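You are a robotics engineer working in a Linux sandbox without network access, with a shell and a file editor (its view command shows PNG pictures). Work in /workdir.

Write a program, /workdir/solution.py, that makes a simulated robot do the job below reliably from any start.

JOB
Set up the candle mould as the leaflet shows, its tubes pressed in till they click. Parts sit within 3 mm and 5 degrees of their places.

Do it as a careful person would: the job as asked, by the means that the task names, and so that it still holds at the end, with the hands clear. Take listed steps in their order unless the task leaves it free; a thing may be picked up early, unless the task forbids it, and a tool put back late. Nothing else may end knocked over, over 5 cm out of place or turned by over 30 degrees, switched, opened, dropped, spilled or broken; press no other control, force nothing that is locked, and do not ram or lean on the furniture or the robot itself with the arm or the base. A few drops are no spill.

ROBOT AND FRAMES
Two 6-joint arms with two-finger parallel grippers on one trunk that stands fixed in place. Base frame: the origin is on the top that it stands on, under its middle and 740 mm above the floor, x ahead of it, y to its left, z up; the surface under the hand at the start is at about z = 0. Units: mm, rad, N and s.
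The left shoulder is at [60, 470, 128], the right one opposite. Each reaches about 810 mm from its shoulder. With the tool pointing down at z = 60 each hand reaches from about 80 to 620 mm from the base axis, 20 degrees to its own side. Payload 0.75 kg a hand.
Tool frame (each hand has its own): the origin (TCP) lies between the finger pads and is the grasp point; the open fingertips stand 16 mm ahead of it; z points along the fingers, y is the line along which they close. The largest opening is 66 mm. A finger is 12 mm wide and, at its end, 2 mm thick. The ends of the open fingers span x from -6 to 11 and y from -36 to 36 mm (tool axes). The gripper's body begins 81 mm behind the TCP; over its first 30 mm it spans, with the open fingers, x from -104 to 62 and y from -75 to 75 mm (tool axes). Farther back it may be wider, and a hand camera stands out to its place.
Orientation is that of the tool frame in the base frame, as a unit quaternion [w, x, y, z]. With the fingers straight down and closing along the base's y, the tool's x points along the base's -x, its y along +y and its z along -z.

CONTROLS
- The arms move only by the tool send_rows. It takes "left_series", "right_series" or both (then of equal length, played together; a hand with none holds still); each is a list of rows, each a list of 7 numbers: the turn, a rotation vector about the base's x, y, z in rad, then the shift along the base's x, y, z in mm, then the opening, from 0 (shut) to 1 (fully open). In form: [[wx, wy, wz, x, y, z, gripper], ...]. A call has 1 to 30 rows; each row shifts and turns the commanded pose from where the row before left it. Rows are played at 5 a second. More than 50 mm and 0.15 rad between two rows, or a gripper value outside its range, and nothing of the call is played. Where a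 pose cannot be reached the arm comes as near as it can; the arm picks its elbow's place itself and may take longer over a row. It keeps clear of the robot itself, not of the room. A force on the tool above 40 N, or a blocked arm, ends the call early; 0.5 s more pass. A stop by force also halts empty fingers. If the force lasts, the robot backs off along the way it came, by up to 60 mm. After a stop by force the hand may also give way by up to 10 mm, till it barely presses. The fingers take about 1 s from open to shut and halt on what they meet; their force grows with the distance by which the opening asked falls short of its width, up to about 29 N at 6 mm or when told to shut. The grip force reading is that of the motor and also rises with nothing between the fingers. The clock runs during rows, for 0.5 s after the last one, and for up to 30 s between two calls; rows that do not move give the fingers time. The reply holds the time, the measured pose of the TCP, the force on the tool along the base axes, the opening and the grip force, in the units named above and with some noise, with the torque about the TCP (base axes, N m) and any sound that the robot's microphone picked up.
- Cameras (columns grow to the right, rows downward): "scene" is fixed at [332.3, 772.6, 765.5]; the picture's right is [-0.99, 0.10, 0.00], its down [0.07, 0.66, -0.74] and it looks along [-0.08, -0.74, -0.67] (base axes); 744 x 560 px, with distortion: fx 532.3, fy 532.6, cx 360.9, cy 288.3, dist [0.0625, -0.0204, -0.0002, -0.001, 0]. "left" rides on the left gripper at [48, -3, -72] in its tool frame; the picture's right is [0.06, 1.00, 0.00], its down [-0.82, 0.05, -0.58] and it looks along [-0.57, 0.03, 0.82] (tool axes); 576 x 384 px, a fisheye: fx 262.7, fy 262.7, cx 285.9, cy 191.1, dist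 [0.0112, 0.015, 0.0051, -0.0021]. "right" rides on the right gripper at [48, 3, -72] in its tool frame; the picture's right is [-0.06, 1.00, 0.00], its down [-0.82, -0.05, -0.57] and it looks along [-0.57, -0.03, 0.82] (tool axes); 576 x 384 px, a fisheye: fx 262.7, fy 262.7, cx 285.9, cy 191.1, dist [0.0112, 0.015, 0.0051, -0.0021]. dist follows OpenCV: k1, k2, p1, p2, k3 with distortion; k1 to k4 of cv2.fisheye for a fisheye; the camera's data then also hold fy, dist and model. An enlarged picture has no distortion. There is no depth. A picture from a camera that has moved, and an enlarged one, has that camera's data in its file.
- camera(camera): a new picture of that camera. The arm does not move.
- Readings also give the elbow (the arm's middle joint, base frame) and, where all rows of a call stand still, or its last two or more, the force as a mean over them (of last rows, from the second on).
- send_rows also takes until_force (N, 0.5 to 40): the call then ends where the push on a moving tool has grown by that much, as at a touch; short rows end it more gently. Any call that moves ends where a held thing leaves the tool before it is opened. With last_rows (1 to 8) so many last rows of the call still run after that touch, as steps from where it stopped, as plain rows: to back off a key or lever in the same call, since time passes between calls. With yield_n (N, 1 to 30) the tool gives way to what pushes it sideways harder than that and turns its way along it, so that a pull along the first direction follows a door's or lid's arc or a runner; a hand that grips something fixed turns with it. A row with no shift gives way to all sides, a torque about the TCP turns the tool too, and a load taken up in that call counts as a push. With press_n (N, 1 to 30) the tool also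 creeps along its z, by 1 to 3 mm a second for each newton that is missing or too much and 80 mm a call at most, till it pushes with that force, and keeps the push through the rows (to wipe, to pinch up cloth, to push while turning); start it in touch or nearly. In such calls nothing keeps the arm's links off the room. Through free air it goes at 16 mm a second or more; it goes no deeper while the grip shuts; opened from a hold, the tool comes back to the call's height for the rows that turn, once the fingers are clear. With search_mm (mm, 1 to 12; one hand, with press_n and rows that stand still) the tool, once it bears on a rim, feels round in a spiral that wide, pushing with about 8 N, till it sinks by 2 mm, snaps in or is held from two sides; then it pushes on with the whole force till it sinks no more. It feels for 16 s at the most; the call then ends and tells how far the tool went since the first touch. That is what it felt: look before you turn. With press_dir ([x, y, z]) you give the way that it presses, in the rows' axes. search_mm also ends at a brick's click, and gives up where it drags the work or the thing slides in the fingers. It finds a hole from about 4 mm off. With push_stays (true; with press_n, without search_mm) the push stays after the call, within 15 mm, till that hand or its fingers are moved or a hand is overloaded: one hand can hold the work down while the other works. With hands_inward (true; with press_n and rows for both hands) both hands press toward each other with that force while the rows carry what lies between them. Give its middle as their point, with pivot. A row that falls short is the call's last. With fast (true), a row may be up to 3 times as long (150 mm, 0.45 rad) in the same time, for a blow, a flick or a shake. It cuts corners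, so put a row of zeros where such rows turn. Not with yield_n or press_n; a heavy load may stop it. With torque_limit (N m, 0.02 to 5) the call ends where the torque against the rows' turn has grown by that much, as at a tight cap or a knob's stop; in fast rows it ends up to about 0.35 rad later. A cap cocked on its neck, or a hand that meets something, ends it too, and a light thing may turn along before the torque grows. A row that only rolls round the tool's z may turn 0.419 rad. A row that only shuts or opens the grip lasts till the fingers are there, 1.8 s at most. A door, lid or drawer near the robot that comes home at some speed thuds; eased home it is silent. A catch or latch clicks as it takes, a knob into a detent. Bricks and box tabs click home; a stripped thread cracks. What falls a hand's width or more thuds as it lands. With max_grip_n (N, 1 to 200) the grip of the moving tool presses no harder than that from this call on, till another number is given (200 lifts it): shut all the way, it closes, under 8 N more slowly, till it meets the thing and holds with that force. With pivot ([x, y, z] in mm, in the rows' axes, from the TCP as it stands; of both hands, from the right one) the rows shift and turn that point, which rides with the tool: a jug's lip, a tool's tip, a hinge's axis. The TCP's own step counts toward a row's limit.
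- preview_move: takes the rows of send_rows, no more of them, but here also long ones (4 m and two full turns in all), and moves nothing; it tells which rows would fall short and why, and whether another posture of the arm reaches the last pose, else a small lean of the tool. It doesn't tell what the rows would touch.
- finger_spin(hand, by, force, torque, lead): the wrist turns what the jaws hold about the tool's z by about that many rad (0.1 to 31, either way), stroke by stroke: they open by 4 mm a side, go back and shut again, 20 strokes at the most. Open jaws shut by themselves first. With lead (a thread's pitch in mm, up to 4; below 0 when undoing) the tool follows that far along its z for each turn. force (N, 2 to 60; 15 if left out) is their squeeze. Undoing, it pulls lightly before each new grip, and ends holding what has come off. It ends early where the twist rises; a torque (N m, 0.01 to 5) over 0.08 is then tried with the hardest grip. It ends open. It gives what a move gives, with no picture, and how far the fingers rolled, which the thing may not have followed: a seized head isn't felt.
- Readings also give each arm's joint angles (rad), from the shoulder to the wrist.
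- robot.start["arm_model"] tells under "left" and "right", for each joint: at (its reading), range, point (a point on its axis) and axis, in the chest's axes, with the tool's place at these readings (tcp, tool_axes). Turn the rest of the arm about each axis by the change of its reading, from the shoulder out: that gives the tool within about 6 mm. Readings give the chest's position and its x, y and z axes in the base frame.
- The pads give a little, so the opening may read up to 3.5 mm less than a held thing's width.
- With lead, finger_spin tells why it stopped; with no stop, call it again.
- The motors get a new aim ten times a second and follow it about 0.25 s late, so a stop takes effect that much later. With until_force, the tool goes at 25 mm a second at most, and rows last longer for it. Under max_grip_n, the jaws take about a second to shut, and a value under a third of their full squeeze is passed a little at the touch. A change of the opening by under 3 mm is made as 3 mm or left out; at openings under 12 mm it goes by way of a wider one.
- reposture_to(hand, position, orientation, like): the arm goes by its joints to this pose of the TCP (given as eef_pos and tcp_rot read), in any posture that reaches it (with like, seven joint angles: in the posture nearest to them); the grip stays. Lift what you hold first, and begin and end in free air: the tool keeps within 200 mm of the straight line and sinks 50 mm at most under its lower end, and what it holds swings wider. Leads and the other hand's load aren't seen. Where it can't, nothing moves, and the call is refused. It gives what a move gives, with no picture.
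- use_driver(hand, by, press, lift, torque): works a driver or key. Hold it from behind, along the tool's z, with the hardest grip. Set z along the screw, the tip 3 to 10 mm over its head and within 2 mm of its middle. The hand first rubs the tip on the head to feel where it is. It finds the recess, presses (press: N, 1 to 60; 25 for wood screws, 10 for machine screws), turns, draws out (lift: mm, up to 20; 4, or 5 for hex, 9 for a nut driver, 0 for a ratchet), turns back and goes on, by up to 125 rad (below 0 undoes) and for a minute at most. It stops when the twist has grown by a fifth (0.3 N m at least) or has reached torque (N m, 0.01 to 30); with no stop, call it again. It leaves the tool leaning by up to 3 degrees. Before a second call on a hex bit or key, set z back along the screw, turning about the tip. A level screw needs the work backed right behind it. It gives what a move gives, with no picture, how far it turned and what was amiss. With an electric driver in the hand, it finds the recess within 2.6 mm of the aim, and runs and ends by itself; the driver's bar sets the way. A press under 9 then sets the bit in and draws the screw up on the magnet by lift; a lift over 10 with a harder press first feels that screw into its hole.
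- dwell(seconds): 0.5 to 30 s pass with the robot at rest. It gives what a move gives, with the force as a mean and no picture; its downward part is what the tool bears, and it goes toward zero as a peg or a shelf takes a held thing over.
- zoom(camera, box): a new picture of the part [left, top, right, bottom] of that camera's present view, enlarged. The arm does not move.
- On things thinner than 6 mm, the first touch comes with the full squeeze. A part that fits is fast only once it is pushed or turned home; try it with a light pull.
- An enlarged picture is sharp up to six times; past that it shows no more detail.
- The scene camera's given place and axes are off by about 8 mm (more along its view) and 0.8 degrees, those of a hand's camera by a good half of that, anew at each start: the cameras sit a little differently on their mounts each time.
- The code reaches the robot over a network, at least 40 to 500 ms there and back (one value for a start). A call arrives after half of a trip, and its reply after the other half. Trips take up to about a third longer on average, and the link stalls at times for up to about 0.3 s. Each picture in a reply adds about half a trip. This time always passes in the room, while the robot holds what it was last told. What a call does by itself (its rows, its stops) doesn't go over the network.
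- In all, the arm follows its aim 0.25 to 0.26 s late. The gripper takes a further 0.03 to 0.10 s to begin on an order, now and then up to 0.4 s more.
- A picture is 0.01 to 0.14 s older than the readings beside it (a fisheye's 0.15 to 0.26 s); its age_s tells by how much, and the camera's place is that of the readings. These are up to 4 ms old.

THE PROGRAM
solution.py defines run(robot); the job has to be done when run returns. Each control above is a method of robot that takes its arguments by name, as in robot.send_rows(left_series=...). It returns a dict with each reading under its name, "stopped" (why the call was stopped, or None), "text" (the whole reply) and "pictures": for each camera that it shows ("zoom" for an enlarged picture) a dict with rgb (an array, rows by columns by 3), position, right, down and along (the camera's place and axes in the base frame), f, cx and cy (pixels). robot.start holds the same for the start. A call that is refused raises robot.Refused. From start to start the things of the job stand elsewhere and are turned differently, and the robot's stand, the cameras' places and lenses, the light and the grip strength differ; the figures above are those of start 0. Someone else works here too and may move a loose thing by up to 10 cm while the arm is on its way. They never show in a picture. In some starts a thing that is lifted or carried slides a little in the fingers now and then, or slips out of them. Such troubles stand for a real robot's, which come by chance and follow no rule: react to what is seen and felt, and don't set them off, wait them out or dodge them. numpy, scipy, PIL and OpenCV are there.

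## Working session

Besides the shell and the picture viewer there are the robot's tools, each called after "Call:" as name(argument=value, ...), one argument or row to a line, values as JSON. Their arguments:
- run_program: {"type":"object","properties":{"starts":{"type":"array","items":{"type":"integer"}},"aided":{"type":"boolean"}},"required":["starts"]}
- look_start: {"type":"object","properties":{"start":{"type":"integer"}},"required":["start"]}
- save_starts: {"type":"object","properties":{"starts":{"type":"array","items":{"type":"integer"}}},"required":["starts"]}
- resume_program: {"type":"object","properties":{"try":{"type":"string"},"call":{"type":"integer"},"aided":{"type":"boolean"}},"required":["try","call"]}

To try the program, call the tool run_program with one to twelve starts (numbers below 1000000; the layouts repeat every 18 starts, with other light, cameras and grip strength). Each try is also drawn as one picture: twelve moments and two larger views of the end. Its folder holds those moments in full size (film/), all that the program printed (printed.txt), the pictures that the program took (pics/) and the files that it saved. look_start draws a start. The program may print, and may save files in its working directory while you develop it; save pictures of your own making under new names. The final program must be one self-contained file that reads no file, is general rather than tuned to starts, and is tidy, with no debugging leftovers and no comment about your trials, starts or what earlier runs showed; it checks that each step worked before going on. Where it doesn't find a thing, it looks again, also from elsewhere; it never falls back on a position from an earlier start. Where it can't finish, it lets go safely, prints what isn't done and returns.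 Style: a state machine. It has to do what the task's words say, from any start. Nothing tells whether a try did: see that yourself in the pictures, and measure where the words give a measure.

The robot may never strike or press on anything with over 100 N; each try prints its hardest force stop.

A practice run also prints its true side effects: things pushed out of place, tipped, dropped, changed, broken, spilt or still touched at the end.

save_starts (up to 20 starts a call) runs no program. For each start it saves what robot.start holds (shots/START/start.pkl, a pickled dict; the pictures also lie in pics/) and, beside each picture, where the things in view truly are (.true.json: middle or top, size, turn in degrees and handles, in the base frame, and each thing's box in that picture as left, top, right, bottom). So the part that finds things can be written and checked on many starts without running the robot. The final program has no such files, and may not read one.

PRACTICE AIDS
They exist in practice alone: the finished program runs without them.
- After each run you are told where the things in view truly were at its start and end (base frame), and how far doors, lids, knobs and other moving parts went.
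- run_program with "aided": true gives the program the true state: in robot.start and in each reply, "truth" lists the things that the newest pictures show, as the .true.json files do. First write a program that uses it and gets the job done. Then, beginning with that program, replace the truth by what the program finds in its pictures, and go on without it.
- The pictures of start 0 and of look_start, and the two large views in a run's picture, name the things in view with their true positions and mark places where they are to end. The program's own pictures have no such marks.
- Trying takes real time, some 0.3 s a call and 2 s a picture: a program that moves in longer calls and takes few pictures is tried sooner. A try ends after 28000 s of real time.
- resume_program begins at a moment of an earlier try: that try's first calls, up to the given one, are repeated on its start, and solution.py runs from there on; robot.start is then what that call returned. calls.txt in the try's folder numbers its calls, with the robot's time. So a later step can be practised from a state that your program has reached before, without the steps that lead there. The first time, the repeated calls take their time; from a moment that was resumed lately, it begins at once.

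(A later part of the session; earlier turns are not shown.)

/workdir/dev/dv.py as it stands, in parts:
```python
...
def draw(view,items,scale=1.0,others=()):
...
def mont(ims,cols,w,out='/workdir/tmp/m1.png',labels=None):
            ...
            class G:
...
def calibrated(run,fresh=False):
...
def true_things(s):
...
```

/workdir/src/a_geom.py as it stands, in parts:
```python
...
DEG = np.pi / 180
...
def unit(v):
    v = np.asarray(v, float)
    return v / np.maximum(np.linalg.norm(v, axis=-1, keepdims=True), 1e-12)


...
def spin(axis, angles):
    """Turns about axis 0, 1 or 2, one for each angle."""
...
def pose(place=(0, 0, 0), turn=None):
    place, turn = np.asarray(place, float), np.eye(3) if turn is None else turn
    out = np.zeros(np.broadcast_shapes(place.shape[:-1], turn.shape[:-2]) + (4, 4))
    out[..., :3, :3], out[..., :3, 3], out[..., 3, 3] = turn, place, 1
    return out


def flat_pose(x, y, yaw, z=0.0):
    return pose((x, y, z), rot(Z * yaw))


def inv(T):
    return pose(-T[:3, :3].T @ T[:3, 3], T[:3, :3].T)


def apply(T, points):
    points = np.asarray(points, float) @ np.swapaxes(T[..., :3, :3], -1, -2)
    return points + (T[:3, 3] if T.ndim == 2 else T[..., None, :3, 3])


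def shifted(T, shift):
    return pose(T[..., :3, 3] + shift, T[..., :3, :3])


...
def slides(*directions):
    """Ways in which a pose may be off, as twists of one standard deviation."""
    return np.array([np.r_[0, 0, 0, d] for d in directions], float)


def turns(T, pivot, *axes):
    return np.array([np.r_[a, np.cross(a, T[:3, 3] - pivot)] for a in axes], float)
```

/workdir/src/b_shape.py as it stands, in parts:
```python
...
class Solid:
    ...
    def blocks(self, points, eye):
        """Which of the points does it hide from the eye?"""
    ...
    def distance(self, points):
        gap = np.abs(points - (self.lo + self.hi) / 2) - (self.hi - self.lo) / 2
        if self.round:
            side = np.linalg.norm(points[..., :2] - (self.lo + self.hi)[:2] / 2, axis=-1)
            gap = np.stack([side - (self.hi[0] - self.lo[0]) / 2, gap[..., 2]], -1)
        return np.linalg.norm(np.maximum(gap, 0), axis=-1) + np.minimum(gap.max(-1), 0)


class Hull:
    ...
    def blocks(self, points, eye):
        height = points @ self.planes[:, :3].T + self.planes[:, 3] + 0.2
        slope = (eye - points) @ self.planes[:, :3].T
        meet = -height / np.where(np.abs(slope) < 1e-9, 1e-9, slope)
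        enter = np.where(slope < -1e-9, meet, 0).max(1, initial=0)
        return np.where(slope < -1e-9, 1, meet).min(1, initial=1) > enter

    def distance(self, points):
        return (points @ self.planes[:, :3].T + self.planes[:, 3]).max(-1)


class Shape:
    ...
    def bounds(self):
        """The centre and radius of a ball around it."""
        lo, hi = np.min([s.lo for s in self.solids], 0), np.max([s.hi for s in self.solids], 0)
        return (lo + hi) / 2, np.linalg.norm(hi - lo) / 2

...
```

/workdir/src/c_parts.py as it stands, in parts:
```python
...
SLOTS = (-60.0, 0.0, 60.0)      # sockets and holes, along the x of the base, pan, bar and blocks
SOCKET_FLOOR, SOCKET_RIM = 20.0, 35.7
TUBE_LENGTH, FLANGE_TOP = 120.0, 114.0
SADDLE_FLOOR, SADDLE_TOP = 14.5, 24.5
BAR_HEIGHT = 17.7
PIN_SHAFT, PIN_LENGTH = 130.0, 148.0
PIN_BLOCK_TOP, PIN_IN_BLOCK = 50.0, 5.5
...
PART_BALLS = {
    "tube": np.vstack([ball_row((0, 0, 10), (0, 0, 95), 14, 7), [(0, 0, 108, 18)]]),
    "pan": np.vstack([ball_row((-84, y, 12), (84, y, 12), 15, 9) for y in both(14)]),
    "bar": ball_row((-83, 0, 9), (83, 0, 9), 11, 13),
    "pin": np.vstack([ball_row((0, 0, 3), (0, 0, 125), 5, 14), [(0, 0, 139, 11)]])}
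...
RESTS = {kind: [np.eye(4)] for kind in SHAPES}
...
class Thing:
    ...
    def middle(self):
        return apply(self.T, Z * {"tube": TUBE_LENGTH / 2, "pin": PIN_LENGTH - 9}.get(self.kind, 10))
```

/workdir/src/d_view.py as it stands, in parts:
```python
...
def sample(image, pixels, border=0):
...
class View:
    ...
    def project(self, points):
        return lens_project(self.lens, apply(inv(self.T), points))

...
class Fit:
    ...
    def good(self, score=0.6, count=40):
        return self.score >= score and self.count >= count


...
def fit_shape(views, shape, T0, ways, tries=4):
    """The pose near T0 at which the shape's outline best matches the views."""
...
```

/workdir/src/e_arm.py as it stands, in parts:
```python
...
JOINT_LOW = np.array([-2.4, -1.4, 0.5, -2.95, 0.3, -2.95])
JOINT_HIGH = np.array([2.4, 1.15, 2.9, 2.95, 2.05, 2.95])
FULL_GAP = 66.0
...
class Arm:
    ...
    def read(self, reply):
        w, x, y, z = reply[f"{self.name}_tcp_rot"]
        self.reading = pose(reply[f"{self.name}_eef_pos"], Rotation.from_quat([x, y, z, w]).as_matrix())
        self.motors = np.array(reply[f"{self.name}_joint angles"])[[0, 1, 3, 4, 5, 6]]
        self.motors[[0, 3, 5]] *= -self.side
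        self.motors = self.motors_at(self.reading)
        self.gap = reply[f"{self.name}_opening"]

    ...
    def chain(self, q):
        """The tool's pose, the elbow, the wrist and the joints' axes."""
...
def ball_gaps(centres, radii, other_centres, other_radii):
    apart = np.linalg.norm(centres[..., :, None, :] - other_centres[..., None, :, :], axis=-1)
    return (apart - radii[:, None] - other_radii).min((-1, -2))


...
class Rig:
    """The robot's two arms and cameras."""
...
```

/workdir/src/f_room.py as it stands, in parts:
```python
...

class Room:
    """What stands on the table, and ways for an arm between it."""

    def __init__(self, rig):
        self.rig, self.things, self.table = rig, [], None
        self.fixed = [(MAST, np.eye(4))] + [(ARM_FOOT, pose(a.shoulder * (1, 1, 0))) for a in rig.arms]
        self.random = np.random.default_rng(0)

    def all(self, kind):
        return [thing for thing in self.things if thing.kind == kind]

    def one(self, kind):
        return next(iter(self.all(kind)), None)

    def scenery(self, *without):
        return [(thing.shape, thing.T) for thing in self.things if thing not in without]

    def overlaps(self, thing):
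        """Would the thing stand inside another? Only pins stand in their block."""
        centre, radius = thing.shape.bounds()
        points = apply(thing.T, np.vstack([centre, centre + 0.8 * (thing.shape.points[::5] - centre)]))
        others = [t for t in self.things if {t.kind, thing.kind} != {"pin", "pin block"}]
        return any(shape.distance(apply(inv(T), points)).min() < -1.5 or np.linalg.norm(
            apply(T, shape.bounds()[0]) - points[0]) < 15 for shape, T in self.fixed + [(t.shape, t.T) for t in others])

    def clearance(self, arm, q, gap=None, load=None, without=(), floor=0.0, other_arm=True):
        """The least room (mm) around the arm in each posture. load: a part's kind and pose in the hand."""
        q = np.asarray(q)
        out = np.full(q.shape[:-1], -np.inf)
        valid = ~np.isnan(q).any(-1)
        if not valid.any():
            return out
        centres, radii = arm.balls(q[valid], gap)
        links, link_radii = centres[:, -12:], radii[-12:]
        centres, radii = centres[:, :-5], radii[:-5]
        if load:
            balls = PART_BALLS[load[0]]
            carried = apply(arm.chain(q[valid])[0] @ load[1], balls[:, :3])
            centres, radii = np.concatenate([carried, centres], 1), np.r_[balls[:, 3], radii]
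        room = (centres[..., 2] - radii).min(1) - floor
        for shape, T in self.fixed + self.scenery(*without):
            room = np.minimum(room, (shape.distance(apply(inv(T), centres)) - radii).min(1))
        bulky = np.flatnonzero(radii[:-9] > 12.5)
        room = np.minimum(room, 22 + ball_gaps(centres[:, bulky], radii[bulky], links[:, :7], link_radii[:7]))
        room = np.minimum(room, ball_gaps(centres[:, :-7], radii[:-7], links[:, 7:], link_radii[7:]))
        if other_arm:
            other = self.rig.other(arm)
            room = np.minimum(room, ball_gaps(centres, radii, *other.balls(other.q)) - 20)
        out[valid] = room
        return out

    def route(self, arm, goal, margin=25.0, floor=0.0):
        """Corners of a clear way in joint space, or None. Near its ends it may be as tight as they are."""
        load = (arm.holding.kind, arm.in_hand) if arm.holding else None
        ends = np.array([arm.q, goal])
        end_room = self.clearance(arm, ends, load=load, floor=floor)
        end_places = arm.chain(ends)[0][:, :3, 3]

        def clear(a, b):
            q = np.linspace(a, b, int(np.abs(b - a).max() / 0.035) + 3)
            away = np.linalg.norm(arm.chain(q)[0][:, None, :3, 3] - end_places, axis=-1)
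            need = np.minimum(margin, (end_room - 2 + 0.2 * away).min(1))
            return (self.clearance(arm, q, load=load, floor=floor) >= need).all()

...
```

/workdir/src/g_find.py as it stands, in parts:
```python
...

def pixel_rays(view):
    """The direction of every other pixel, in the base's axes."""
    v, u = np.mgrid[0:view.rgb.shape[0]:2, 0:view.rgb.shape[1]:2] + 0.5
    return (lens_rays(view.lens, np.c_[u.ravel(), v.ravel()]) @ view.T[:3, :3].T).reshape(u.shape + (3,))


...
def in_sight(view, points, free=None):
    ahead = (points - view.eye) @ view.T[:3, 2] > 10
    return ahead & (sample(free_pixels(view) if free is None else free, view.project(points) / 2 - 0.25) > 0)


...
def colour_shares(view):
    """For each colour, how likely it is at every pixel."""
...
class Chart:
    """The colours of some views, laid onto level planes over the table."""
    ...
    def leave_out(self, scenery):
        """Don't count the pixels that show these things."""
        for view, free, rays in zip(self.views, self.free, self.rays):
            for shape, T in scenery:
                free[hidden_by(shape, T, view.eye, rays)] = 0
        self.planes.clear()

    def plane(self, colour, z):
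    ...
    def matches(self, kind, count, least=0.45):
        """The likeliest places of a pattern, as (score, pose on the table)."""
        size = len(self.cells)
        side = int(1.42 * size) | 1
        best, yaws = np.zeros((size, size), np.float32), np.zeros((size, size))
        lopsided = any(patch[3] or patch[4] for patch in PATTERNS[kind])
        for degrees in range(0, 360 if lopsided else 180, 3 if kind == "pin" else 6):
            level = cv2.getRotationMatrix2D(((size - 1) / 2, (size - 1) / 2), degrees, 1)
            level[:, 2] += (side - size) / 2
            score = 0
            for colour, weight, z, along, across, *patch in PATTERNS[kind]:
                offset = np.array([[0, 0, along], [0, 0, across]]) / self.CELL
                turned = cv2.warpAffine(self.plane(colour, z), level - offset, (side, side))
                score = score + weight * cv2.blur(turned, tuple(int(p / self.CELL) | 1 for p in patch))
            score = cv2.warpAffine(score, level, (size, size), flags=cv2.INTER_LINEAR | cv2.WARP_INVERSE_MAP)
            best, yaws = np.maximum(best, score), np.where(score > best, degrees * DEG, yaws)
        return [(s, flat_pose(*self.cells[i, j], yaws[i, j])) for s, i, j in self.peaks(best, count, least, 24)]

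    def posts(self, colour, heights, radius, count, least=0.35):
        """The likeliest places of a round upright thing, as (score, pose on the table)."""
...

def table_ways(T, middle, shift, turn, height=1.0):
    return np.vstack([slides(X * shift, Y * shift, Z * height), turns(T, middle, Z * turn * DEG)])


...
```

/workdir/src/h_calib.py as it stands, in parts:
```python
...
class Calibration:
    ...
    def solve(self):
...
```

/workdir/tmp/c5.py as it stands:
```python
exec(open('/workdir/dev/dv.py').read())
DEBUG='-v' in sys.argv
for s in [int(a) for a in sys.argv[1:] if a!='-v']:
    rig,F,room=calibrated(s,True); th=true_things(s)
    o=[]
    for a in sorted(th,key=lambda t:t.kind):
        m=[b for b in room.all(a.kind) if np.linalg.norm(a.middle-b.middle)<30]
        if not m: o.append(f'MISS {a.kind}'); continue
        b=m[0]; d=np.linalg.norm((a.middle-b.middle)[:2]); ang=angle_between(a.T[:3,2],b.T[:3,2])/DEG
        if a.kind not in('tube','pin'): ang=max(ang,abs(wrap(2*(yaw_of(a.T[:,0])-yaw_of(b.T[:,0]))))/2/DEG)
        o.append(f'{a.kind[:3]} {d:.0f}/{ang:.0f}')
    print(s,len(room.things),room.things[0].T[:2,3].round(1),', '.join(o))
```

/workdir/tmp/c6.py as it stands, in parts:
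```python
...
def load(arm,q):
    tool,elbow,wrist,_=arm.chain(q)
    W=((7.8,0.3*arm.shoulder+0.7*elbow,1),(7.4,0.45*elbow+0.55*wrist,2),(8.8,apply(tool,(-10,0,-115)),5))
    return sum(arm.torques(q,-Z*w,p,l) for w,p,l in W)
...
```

```bash
cd /workdir; cat > tmp/c7.py <<'E'
exec(open('/workdir/dev/dv.py').read())
_ls=least_squares; LAST=[]
def least_squares(f,x,**k):
    r=_ls(f,x,**k); LAST[:]=[f,r]; return r
for s in map(int,sys.argv[1:]):
    rig,F,room=calibrated(s,True)
    f,r=LAST; print(s,'cost',r.cost,r.nfev,r.status,room.things[0].T[:2,3])
    x=np.zeros(len(r.x))
    r2=_ls(f,r.x,method='lm',x_scale='jac'); print(' again',r2.cost,np.abs(r2.x-r.x).max())
    C=np.linalg.inv(r.jac.T@r.jac); sd=np.sqrt(np.diag(C)); print(' sd',sd[:6]*[1,.6,1,2.5,2.5,2.5],sd[25:31]); print(' x',r.x[:12],r.x[12:24])
    n=len(r.x); e=r.fun[n:]; k=sum(1 for _ in range(10)); print(e[:60].reshape(-1,6)[:9].round(1)); print(np.sqrt(np.mean(e[60:]**2)))
E
python3 tmp/c7.py 22
```

```text
[9.5 7.8 4.  1.9] 39 22 cost 18.871292608676285 9 2 [315.49 -49.18]
 again 22.489221643271172 0.6732777793667912
 sd [0.13 0.26 0.26 0.11 0.15 0.45] [0.87 0.9  0.92 1.   0.92 0.83]
 x [ 0.56 -0.19  0.07 -0.31 -0.26 -0.8  -0.61 -0.11 -0.14  0.02 -0.08 -0.18] [ 0.37 -0.22  0.15 -0.38 -0.87  0.56 -0.55 -0.68  0.1   0.03  0.35  0.01]
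[[-0.4 -1.2 -0.3  0.7  0.1 -0.3]
 [ 0.2 -0.5  0.5  0.4  0.5  1.3]
 [ 0.4 -0.5  0.7 -1.  -0.6 -1. ]
 [ 0.6 -0.6 -0.9  0.7  0.3 -0.6]
 [ 0.4 -0.4 -0.6  0.5  0.4 -0.9]
 [ 0.6 -0.6  0.5 -0.6  0.8 -0.4]
 [-0.2 -0.4  0.1 -0.2  0.4  0.7]
 [-0.3 -0.3 -0.6  0.1 -1.1 -1. ]
 [-0.7 -0.3  0.5  0.7  0.3 -0.1]]
0.34717642620014977
```

```bash
cd /workdir; python3 tmp/c5.py -v 19 | tail -8; python3 - <<'E'
exec(open('/workdir/dev/dv.py').read())
rig,F,room=calibrated(19); th=room.things
c=Chart(F,(120,-280),250); c.leave_out(room.fixed+[(t.shape,t.T) for t in th if t.kind!='tube'])
g=(c.plane('grey',14)*255).astype(np.uint8).T[::-1,::-1]
mont([draw(F[k],[(t.shape,t.T) for t in th],1.5,[F[k].fingers]) for k in (8,9)]+[np.dstack([g]*3)],3,600)
E
```

```text
    bar 0.77 [146. 138.  10.] 0.9 327 0.61
    tube 0.92 [ 264. -434.   15.] 0.57 222 0.31
    tube 0.91 [ -44. -177.   15.] 0.49 244 0.29
    tube 0.78 [ 157. -308.   15.] 0.47 227 0.31
    tube 0.69 [ 175. -317.   15.] 0.52 198 0.27
    tube 0.59 [ 156. -302.   15.] 0.57 196 0.28
    tube 0.57 [ 178. -330.   60.] 0.33 186 0.19
[ 7.7 11.   5.6  4.5] 46 19 11 [190.7  -0.8] bar 3/1, pan 5/0, pin 4/0, pin 3/0, pin 1/1, MISS tube, tub 5/5, tub 10/0, tub 2/1
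```

View /workdir/tmp/m1.png

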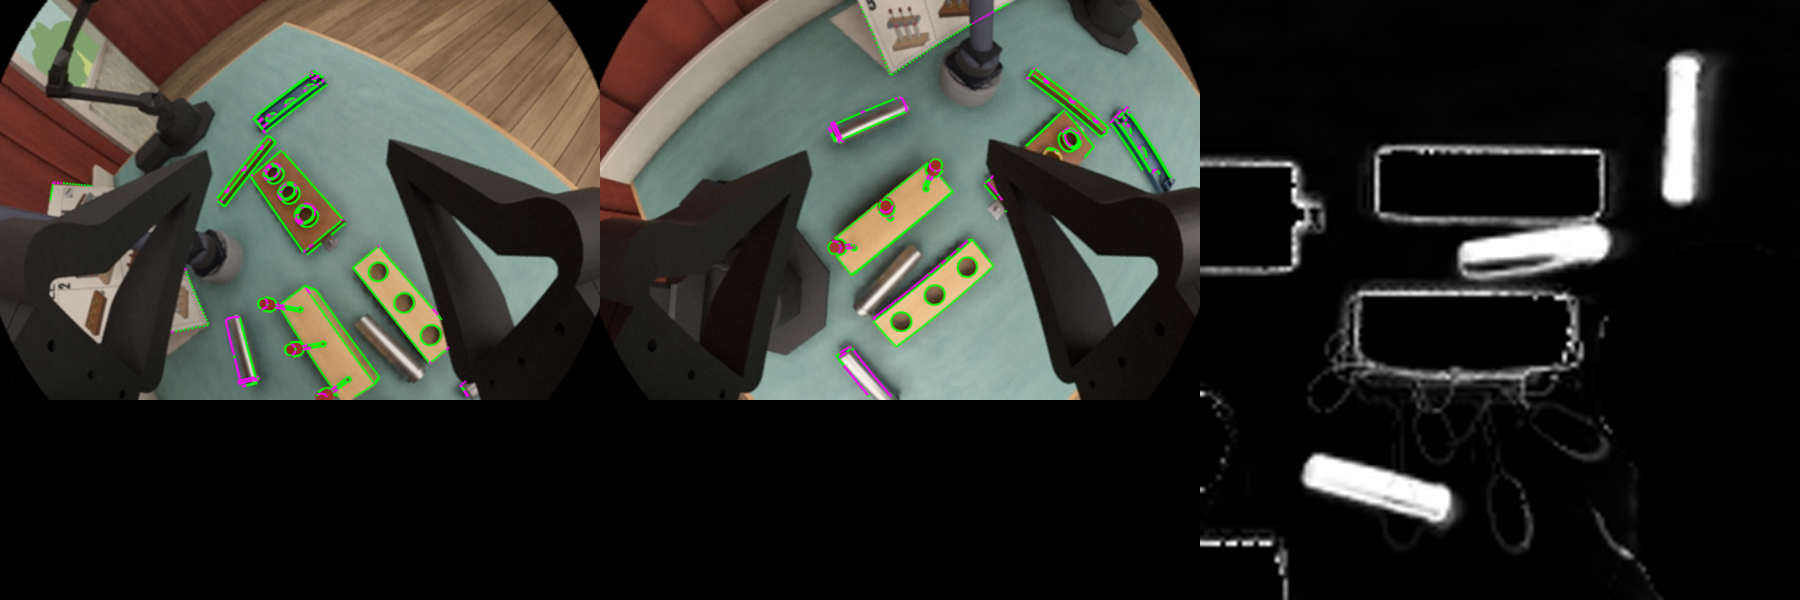

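```bash
cd /workdir; python3 - <<'E'
s=open('/workdir/src/g_find.py').read()
a=s.index('def table_ways(')
s=s[:a]+'''def agreement(views, thing, scenery=()):
    """How much of the thing has its colour in the views that show its place; None if there are none."""
    colour, points = MARKS[thing.kind]
    points, shares = apply(thing.T, points), []
    for view in views:
        seen = in_sight(view, points) & (unit(view.eye - points)[:, 2] > 0.5)
        for shape, T in scenery:
            seen[seen] = ~shape.blocks(apply(inv(T), points[seen]), apply(inv(T), view.eye))
        if seen.mean() > 0.5:
            shares.append(sample(colour_shares(view)[colour], view.project(points[seen])).mean())
    return np.mean(shares) if shares else None


def table_ways(T, middle, shift, turn, height=1.0):
    return np.vstack([slides(X * shift, Y * shift, Z * height), turns(T, middle, Z * turn * DEG)])


def guesses(chart, kind, count):
    """Poses that a thing of this kind may have, the likeliest first."""
    if kind == "pin":
        yield from (shifted(T, Z * PIN_IN_BLOCK) for _, T in chart.posts("red", (141, 148), 7.8, count + 2))
    found = [(score, T @ RESTS[kind][0]) for score, T in chart.matches(kind, 3 * count + 1)]
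    if kind == "tube":
        found += chart.posts("grey", (14, 48, 100), 13, count)
    yield from (T for _, T in sorted(found, key=lambda guess: -guess[0]))


def sharpened(views, thing, scenery):
    """The thing's pose by its edges in the view that shows it best."""
    points = apply(thing.T, thing.shape.points[::4])
    view = max(views, key=lambda v: in_sight(v, points).mean() ** 2 * unit(v.eye - thing.middle)[2]
               / np.linalg.norm(v.eye - thing.middle))
    ways = table_ways(thing.T, thing.middle, *((20, 3, 2) if thing.kind == "leaflet" else (3.5, 3, 1)))
    fit = fit_shape([(view, [view.fingers, *scenery])], thing.shape, thing.T, ways, 3)
    return fit.T if fit.good(0.65, 25) else thing.T


def find_things(chart, room, wanted):
    """Add to the room what the chart shows of the things wanted (kind: how many)."""
    if room.table is not None:
        chart.allowed = (chart.cells @ room.table[:, :2].T + room.table[:, 2]).max(-1) < -10
    chart.leave_out(room.fixed + room.scenery())
    for kind, count in wanted.items():
        found = []
        for T in guesses(chart, kind, count) if count > 0 else ():
            thing = Thing(kind, T)
            if DEBUG: print("   ", kind, thing.middle.round(), room.overlaps(thing), agreement(chart.views, thing, room.scenery()))
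            if not room.overlaps(thing) and (agreement(chart.views, thing, room.scenery()) or 0) > 0.5:
                if kind != "tube":
                    thing.T = sharpened(chart.views, thing, room.scenery())
                found.append(thing)
                room.things.append(thing)
            if len(found) == count:
                break
        chart.leave_out([(thing.shape, thing.T) for thing in found])
DEBUG=False
'''
s=s.replace('''

def pixel_rays(view):''','''# Points of each thing that show its colour from all sides.
MARKS = {kind: (colour, np.array(list(itertools.product(*axes)), float)) for kind, colour, *axes in (
    ("tube", "grey", [0], [0], range(8, 113, 8)), ("pan", "blue", range(-84, 85, 14), (-21, 21), [6]),
    ("bar", "brown", (-82, -72, -45, -30, -15, 15, 30, 45, 72, 82), [0], [9]), ("pin", "red", [0], [0], (137, 141)),
    ("tube block", "pale", (-82, -30, 30, 82), (-16, 16), [20]), ("pin block", "pale", (-76, -30, 30, 76), (-16, 16), [46]),
    ("leaflet", "grey", range(-200, 201, 40), [-90], [13]))}


def pixel_rays(view):''',1)
s=s.replace('''        self.planes.clear()
''','''        if scenery:
            self.planes.clear()
''')
s=s.replace("3 if kind == \"pin\" else 6","3 if kind in (\"pin\", \"tube\") else 6")
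open('/workdir/src/g_find.py','w').write(s)
s=open('/workdir/tmp/c5.py').read()
s=s.replace("        if a.kind not in","        if a.kind=='tube': ang=min(ang,180-ang)\n        if a.kind not in")
open('/workdir/tmp/c5.py','w').write(s)
E
python3 tmp/c5.py 19 20 21 22 > tmp/o1 & python3 tmp/c5.py 18 23 26 27 > tmp/o2; wait; cat tmp/o1 tmp/o2
```

```text
[10.3 11.6  6.7  4.2] 47 19 12 [190.6  -1.2] bar 3/1, pan 5/0, pin 4/0, pin 3/0, pin 2/1, tub 4/4, tub 4/0, tub 4/4, tub 2/1
[12.  16.8  7.6  4.2] 40 20 12 [307.2  53. ] bar 4/1, lea 3/1, pan 1/1, pin 7/0, pin 7/0, pin 6/0, pin 7/0, tub 6/2, tub 5/4, tub 7/1, tub 7/1
[10.7 10.6  7.8  2.8] 45 21 12 [316.3 -46.1] bar 8/0, lea 10/0, pan 9/0, pin 6/0, pin 6/0, pin 6/0, pin 6/0, tub 8/4, tub 6/4, tub 5/1, tub 5/0
[ 9.7 10.5  6.4  2.1] 38 22 12 [315.5 -49. ] bar 8/0, lea 9/1, pan 6/0, pin 4/0, pin 5/0, pin 5/0, pin 4/0, tub 6/5, tub 7/4, tub 6/4, tub 5/0
[ 8.1 11.2  3.8  2.1] 21 18 12 [189.9  51.4] bar 2/1, pan 5/1, pin 2/0, pin 1/0, pin 0/0, pin 3/1, tub 6/4, tub 3/2, tub 3/1, tub 3/1
[ 9.2 12.5  7.3  4.4] 39 23 12 [310.7 -51.6] bar 2/0, lea 4/0, pan 3/0, pin 4/0, pin 3/0, pin 3/0, pin 2/0, tub 1/8, tub 2/4, tub 5/2, tub 2/0
[12.2 12.8  8.   3. ] 45 26 12 [310.9 -49.9] bar 1/0, lea 6/0, pan 2/0, pin 1/0, pin 1/0, pin 1/0, pin 0/0, tub 2/2, tub 3/4, tub 3/0, tub 1/0
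[11.6 10.3  7.3  2.4] 46 27 12 [311.8 -47.9] bar 4/1, lea 6/0, pan 3/0, pin 5/0, pin 4/0, pin 4/0, pin 5/0, tub 4/2, tub 2/4, tub 3/1, tub 4/0
```

```bash
cd /workdir; python3 - <<'E'
s=open('/workdir/src/f_room.py').read()
a=s.index('    def clearance(self'); b=s.index('    def route(')
s=s[:a]+'''    def clearance(self, arm, q, gap=None, load=None, handled=None, floor=0.0, other_arm=True):
        """The least room (mm) around the arm in each posture.

        load: a part's kind and pose in the hand. handled: a thing that the fingers may touch.
        """
        q = np.asarray(q)
        out = np.full(q.shape[:-1], -np.inf)
        valid = ~np.isnan(q).any(-1)
        if not valid.any():
            return out
        centres, radii = arm.balls(q[valid], gap)
        links, link_radii = centres[:, -12:], radii[-12:]
        centres, radii = centres[:, :-5], radii[:-5]
        if load:
            balls = PART_BALLS[load[0]]
            carried = apply(arm.chain(q[valid])[0] @ load[1], balls[:, :3])
            centres, radii = np.concatenate([carried, centres], 1), np.r_[balls[:, 3], radii]
        bulky = radii > 12.5
        above = centres[..., 2] - radii - floor
        room = np.minimum((above + TABLE_TRUST * ~bulky).min(1), (links[..., 0] - link_radii).min(1) - REARMOST)
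        for shape, T in self.fixed + self.scenery(arm.holding, handled):
            room = np.minimum(room, shape.room_for(apply(inv(T), centres), radii))
        if handled:
            room = np.minimum(room, handled.shape.room_for(apply(inv(handled.T), centres[:, bulky]), radii[bulky]))
        bulky[-9:] = False
        room = np.minimum(room, 22 + ball_gaps(centres[:, bulky], radii[bulky], links[:, :7], link_radii[:7]))
        room = np.minimum(room, ball_gaps(centres[:, :-7], radii[:-7], links[:, 7:], link_radii[7:]))
        if other_arm:
            other = self.rig.other(arm)
            room = np.minimum(room, ball_gaps(centres, radii, *other.balls(other.q)) - 20)
        out[valid] = room
        return out

'''+s[b:]
s=s.replace('''class Room:''','''REARMOST = -250.0       # no part of an arm goes farther back than the robot itself stands
TABLE_TRUST = 8.0       # the fingers may come this much nearer to the table than to anything on it


class Room:''')
open('/workdir/src/f_room.py','w').write(s)
s=open('/workdir/src/b_shape.py').read()
s+='''
    def room_for(self, centres, radii, far=60.0):
        """For each row of balls, the least gap between it and the shape, up to far."""
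        middle, reach = self.bounds()
        near = np.linalg.norm(centres - middle, axis=-1) - radii < reach + far
        gaps = np.full(near.shape, far)
        gaps[near] = self.distance(centres[near]) - np.broadcast_to(radii, near.shape)[near]
        return np.minimum(gaps.min(-1), far)
'''
s=s.replace('''        lo, hi = np.min([s.lo for s in self.solids], 0), np.max([s.hi for s in self.solids], 0)
        return (lo + hi) / 2, np.linalg.norm(hi - lo) / 2''','''        lo, hi = np.min([s.lo for s in self.solids], 0), np.max([s.hi for s in self.solids], 0)
        return (lo + hi) / 2, np.linalg.norm(hi - lo) / 2''')
open('/workdir/src/b_shape.py','w').write(s)
E
cat > src/i_plan.py <<'E'


# ------------------------------------------------------------------ choosing grasps

SEATS = {"tube": SOCKET_FLOOR, "pan": SOCKET_FLOOR + FLANGE_TOP, "bar": SOCKET_FLOOR + FLANGE_TOP + SADDLE_FLOOR}
SEATS["pin"] = SEATS["bar"] + BAR_HEIGHT - PIN_SHAFT
ENTRIES = {"tube": SOCKET_RIM - SOCKET_FLOOR, "pan": TUBE_LENGTH - FLANGE_TOP,     # how deep each goes in
           "bar": SADDLE_TOP - SADDLE_FLOOR, "pin": PIN_SHAFT}
WIDTHS = {"tube": 25.9, "pan": 52.9, "bar": 16.1, "pin": 15.6}
HOVER = 45.0
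PADS, TIPS = np.array([3, 0, 5.5]), np.array([3.4, 0, 15.5])    # in the tool's axes


@dataclass
class Grasp:
    tool: np.ndarray    # the tool's pose in the part's axes
    cost: float


def side_grasp(height, dip, cost):
    """Across a round part; with the part upright, the tool dips below level and has its camera on top."""
    turn = spin(1, (90 + dip) * DEG) @ spin(2, np.pi)
    return Grasp(pose(Z * height, turn) @ pose(-PADS), cost)


def top_grasp(along, height, lean, cost):
    """Across a long part from above; leaning raises the camera."""
    tip = (along, 0, height + 5 * abs(np.sin(lean * DEG)))
    return Grasp(pose(tip, spin(1, (180 + lean) * DEG)) @ pose(-TIPS), cost)


GRASPS = {
    "tube": [side_grasp(height, dip, abs(height - 84) / 12 + abs(dip - 27) / 7)
             for height in (60, 72, 84, 93) for dip in (5, 13, 20, 27, 35, 43)],
    "pin": [side_grasp(PIN_LENGTH - 10, dip, abs(dip - 45) / 8) for dip in (15, 25, 35, 45, 55)],
    "pan": [top_grasp(along, 3.5, lean, abs(along) / 12 + abs(lean - 10) / 10)
            for along in (-40, -20, 0, 20, 40) for lean in (-25, -10, 0, 10, 20, 30)],
    "bar": [top_grasp(along, 4.0, lean, abs(along) / 12 + abs(lean - 10) / 10)
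            for along in (-50, -25, 0, 25, 50) for lean in (-25, -10, 0, 10, 20, 30)]}


def alike(kind):
    """The turns that leave a part looking the same."""
    return pose(turn=spin(2, np.arange(0, 360, 15 if kind in ("tube", "pin") else 180) * DEG))


def backed(tool, distance):
    return tool @ pose(-Z * distance)


def ease(q):
    """Grows as a posture nears the ends of the joints' ranges."""
    spare = np.minimum(q - JOINT_LOW, JOINT_HIGH - q)
    return (np.maximum(1 - spare / np.array([0.3, 0.2, 0.35, 0.2, 0.2, 0.2]), 0) ** 2).sum(-1) * 5


def crowding(room):
    """Grows as the room around the hand shrinks."""
    return np.where(room > 1.5, 40 / (np.clip(room, 1.5, 30) + 1), np.inf)


@dataclass
class Plan:
    cost: float
    arm: Arm
    thing: Thing
    grasp: np.ndarray       # the tool's pose in the thing's axes as it lies
    gap: float
    goal: np.ndarray = None  # the pose that the thing is to get
    slot: float = None


class Planner:
    def __init__(self, room):
        self.room = room

    def seat(self, kind, slot):
        return self.room.one("base").T @ pose((slot, 0, SEATS[kind]))

    def track_costs(self, arm, tracks, gap, handled=None):
        """For runs of tool poses (..., step, 4, 4): how good each is; infinite if the arm can't follow it."""
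        q = arm.solve(tracks)
        smooth = np.abs(np.diff(q, axis=-2)).max((-1, -2)) < 0.9
        q[~smooth] = np.nan
        room = self.room.clearance(arm, q, gap, handled=handled, other_arm=False).min(-1)
        return np.where(smooth, crowding(room) + ease(np.nan_to_num(q)).max(-1), np.inf)

    def taking(self, arm, thing, grasps):
        """For each grasp: its least cost, with the tool's pose on the thing and the opening for that."""
        tools = np.array([alike(thing.kind) @ grasp.tool for grasp in grasps])
        at = thing.T @ tools
        lift = PIN_BLOCK_TOP + 10 if thing.kind == "pin" else 40
        tracks = np.stack([backed(at, HOVER), backed(at, HOVER / 2), at, shifted(at, Z * lift / 2),
                           shifted(at, Z * lift)], -3)
        gaps = np.unique(np.minimum(WIDTHS[thing.kind] + np.array([7, 12, 20]), FULL_GAP))
        costs = np.array([self.track_costs(arm, tracks, gap, thing) + 40 / (gap - WIDTHS[thing.kind])
                          for gap in gaps])
        costs += 12 * np.abs(at[..., 2, 1])
        best = [np.unravel_index(costs[:, g].argmin(), costs[:, g].shape) for g in range(len(grasps))]
        return [(costs[k, g, turn] + grasps[g].cost, tools[g, turn], gaps[k]) for g, (k, turn) in enumerate(best)]

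    def setting(self, arm, kind, grasps, goal, depth):
        """For each tool pose on a part: the least cost of setting it down at the goal, and the pose for that."""
        goals = goal @ alike(kind)
        at = goals @ np.array(grasps)[:, None]
        tracks = np.stack([shifted(at, Z * (depth + 20)), shifted(at, Z * depth / 2), at,
                           backed(at, HOVER / 2), backed(at, HOVER)], -3)
        costs = self.track_costs(arm, tracks, min(WIDTHS[kind] + 14, FULL_GAP))
        return costs.min(1), goals[costs.argmin(1)]

    def plans(self, thing, slots):
        """Ways to take the thing and set it into one of the slots, the best first."""
        found = []
        for arm in self.room.rig.arms:
            takes = [take for take in self.taking(arm, thing, GRASPS[thing.kind]) if np.isfinite(take[0])]
            for slot in slots if takes else ():
                costs, goals = self.setting(arm, thing.kind, [take[1] for take in takes],
                                            self.seat(thing.kind, slot), ENTRIES[thing.kind])
                found += [Plan(cost + more, arm, thing, tool, gap, goal, slot)
                          for (cost, tool, gap), more, goal in zip(takes, costs, goals) if np.isfinite(more)]
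        return sorted(found, key=lambda plan: plan.cost)
E
cat > tmp/p1.py <<'E'
exec(open('/workdir/dev/dv.py').read())
class Fake: start=pickle.load(open('shots/0/start.pkl','rb'))
BASES={0:(190,50),1:(190,0),2:(310,50),3:(310,-50),4:(310,-50),5:(310,-50),7:(310,50),8:(310,-50),9:(310,-50),6:(310,50),10:(210,-50),11:(260,0),12:(310,-50),13:(310,-50),14:(260,0),15:(310,-50),16:(140,0),17:(310,-50)}
def world(s):
    rig=Rig(Fake); room=Room(rig); room.things=true_things(s)+[Thing('base',flat_pose(*BASES[s],np.pi/2))]
    if s in(0,1,16): room.things.append(Thing('leaflet',flat_pose(-190,30,96*DEG)))
    for t in room.things:
        if t.kind=='leaflet' and t.T[0,3]>0: pass
    return rig,room
if __name__=='__main__':
  for s in map(int,sys.argv[1:]):
    rig,room=world(s); P=Planner(room); o=[]; t0=time.time()
    for kind in('tube','pan','bar','pin'):
        while True:
            loose=[t for t in room.all(kind) if t.slot is None]
            if not loose: break
            slots=[x for x in (SLOTS if kind in('tube','pin') else (0.,)) if x not in [t.slot for t in room.all(kind)]]
            pl=sorted([p for t in loose for p in P.plans(t,slots)[:1]],key=lambda p:p.cost)
            if not pl:
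                t=loose[0]; o.append(f'!!{kind}{t.middle[:2].round()}'); t.slot=slots[0]; t.T=P.seat(kind,t.slot); continue
            p=pl[0]; G=p.grasp; dip=np.arcsin(-G[2,2])/DEG
            o.append(f'{kind[:3]}:{p.arm.name[0]}{p.cost:.0f} d{dip:.0f} g{p.gap:.0f} s{p.slot:.0f}'); p.thing.T=p.goal; p.thing.slot=p.slot
    print(s,round(time.time()-t0),' | '.join(o))
E
python3 tmp/p1.py 0 1 2 3 4 5 6 7 8 > tmp/o1 & python3 tmp/p1.py 9 10 11 12 13 14 15 16 17 > tmp/o2; wait; cat tmp/o1 tmp/o2
```

```text
0 15 tub:r7 d27 g46 s-60 | tub:r11 d27 g38 s60 | tub:l28 d35 g46 s0 | pan:l8 d80 g66 s0 | bar:l10 d80 g36 s0 | pin:r8 d45 g36 s-60 | pin:r8 d45 g36 s0 | pin:l10 d45 g36 s60
1 8 tub:r7 d27 g46 s-60 | tub:r13 d27 g46 s60 | tub:r28 d13 g33 s0 | pan:l9 d80 g66 s0 | bar:l12 d70 g28 s0 | pin:r8 d45 g36 s0 | pin:r8 d45 g36 s-60
2 10 tub:l6 d27 g46 s-60 | tub:l6 d27 g46 s0 | tub:l6 d27 g46 s60 | pan:r9 d70 g66 s0 | bar:r10 d70 g36 s0 | pin:l8 d45 g36 s0 | pin:l8 d45 g36 s60 | pin:l10 d55 g36 s-60
3 9 tub:r6 d27 g46 s-60 | tub:l9 d27 g46 s0 | tub:l9 d27 g46 s60 | pan:r8 d80 g66 s0 | bar:r9 d80 g36 s0 | pin:l8 d45 g36 s0 | pin:l8 d45 g36 s60 | pin:r11 d35 g36 s-60
4 16 tub:l6 d27 g46 s-60 | tub:l7 d27 g46 s60 | tub:r18 d20 g38 s0 | pan:r8 d80 g66 s0 | bar:r9 d80 g36 s0 | pin:l8 d45 g36 s0 | pin:l8 d45 g36 s60 | pin:r12 d45 g36 s-60
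5 14 tub:l6 d27 g46 s-60 | tub:l6 d27 g46 s60 | tub:l15 d27 g38 s0 | pan:r8 d80 g66 s0 | bar:r9 d80 g36 s0 | pin:l8 d45 g36 s0 | pin:l8 d45 g36 s60 | pin:r23 d15 g36 s-60
6 20 tub:l5 d27 g46 s-60 | tub:r7 d27 g46 s60 | tub:r8 d27 g46 s0 | pan:r9 d70 g66 s0 | bar:r10 d70 g36 s0 | pin:l8 d45 g36 s0 | pin:l8 d45 g36 s60 | pin:l10 d55 g36 s-60
7 9 tub:l6 d27 g46 s-60 | tub:l6 d27 g46 s60 | tub:l12 d27 g38 s0 | pan:r9 d70 g66 s0 | bar:l11 d90 g36 s0 | pin:l8 d45 g36 s0 | pin:l8 d45 g36 s60 | pin:l10 d55 g36 s-60
8 12 tub:l6 d27 g46 s-60 | tub:l6 d27 g46 s60 | tub:l14 d27 g46 s0 | pan:r8 d80 g66 s0 | bar:r9 d80 g36 s0 | pin:l8 d45 g36 s0 | pin:l8 d45 g36 s60 | pin:r14 d45 g36 s-60
9 13 tub:r6 d27 g46 s-60 | tub:l6 d27 g46 s0 | tub:l7 d27 g46 s60 | pan:r8 d80 g66 s0 | bar:r9 d80 g36 s0 | pin:l8 d45 g36 s0 | pin:l8 d45 g36 s60 | pin:r9 d45 g36 s-60
10 15 tub:l8 d20 g46 s0 | tub:l9 d27 g46 s60 | tub:l29 d35 g38 s-60 | pan:r9 d80 g66 s0 | bar:r9 d80 g36 s0 | pin:r8 d45 g36 s0 | pin:l8 d45 g36 s60 | pin:r8 d45 g36 s-60
11 14 tub:l5 d27 g46 s-60 | tub:l6 d27 g46 s0 | tub:l7 d27 g46 s60 | pan:r8 d80 g66 s0 | bar:r9 d80 g36 s0 | pin:l8 d45 g36 s0 | pin:l8 d45 g36 s60 | pin:l10 d55 g36 s-60
12 12 tub:l6 d27 g46 s-60 | tub:r8 d27 g46 s60 | tub:l31 d35 g33 s0 | pan:r8 d80 g66 s0 | bar:r9 d80 g36 s0 | pin:l8 d45 g36 s0 | pin:l8 d45 g36 s60 | pin:r12 d35 g36 s-60
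13 11 tub:l6 d27 g46 s-60 | tub:l6 d27 g46 s60 | tub:l9 d27 g46 s0 | pan:r8 d80 g66 s0 | bar:r9 d80 g36 s0 | pin:l8 d45 g36 s0 | pin:l8 d45 g36 s60 | pin:r11 d35 g36 s-60
14 12 tub:l7 d27 g46 s-60 | tub:r12 d27 g46 s60 | tub:l23 d20 g46 s0 | pan:r8 d80 g66 s0 | bar:r9 d80 g36 s0 | pin:l8 d45 g36 s0 | pin:l8 d45 g36 s60 | pin:l10 d55 g36 s-60
15 13 tub:l6 d27 g46 s-60 | tub:l6 d27 g46 s60 | tub:l14 d27 g46 s0 | pan:r8 d80 g66 s0 | bar:r9 d80 g36 s0 | pin:l8 d45 g36 s0 | pin:l8 d45 g36 s60 | pin:r9 d45 g36 s-60
16 15 tub:r6 d27 g46 s-60 | tub:l6 d27 g46 s0 | tub:l9 d43 g46 s60 | pan:l9 d90 g66 s0 | bar:l11 d90 g36 s0 | pin:r9 d45 g36 s-60 | pin:r9 d45 g36 s0 | pin:l10 d45 g36 s60
17 8 tub:r6 d27 g46 s-60 | tub:l6 d27 g46 s0 | tub:l13 d27 g46 s60 | pan:r8 d80 g66 s0 | bar:r9 d80 g36 s0 | pin:l8 d45 g36 s0 | pin:l8 d45 g36 s60 | pin:r8 d45 g36 s-60
```

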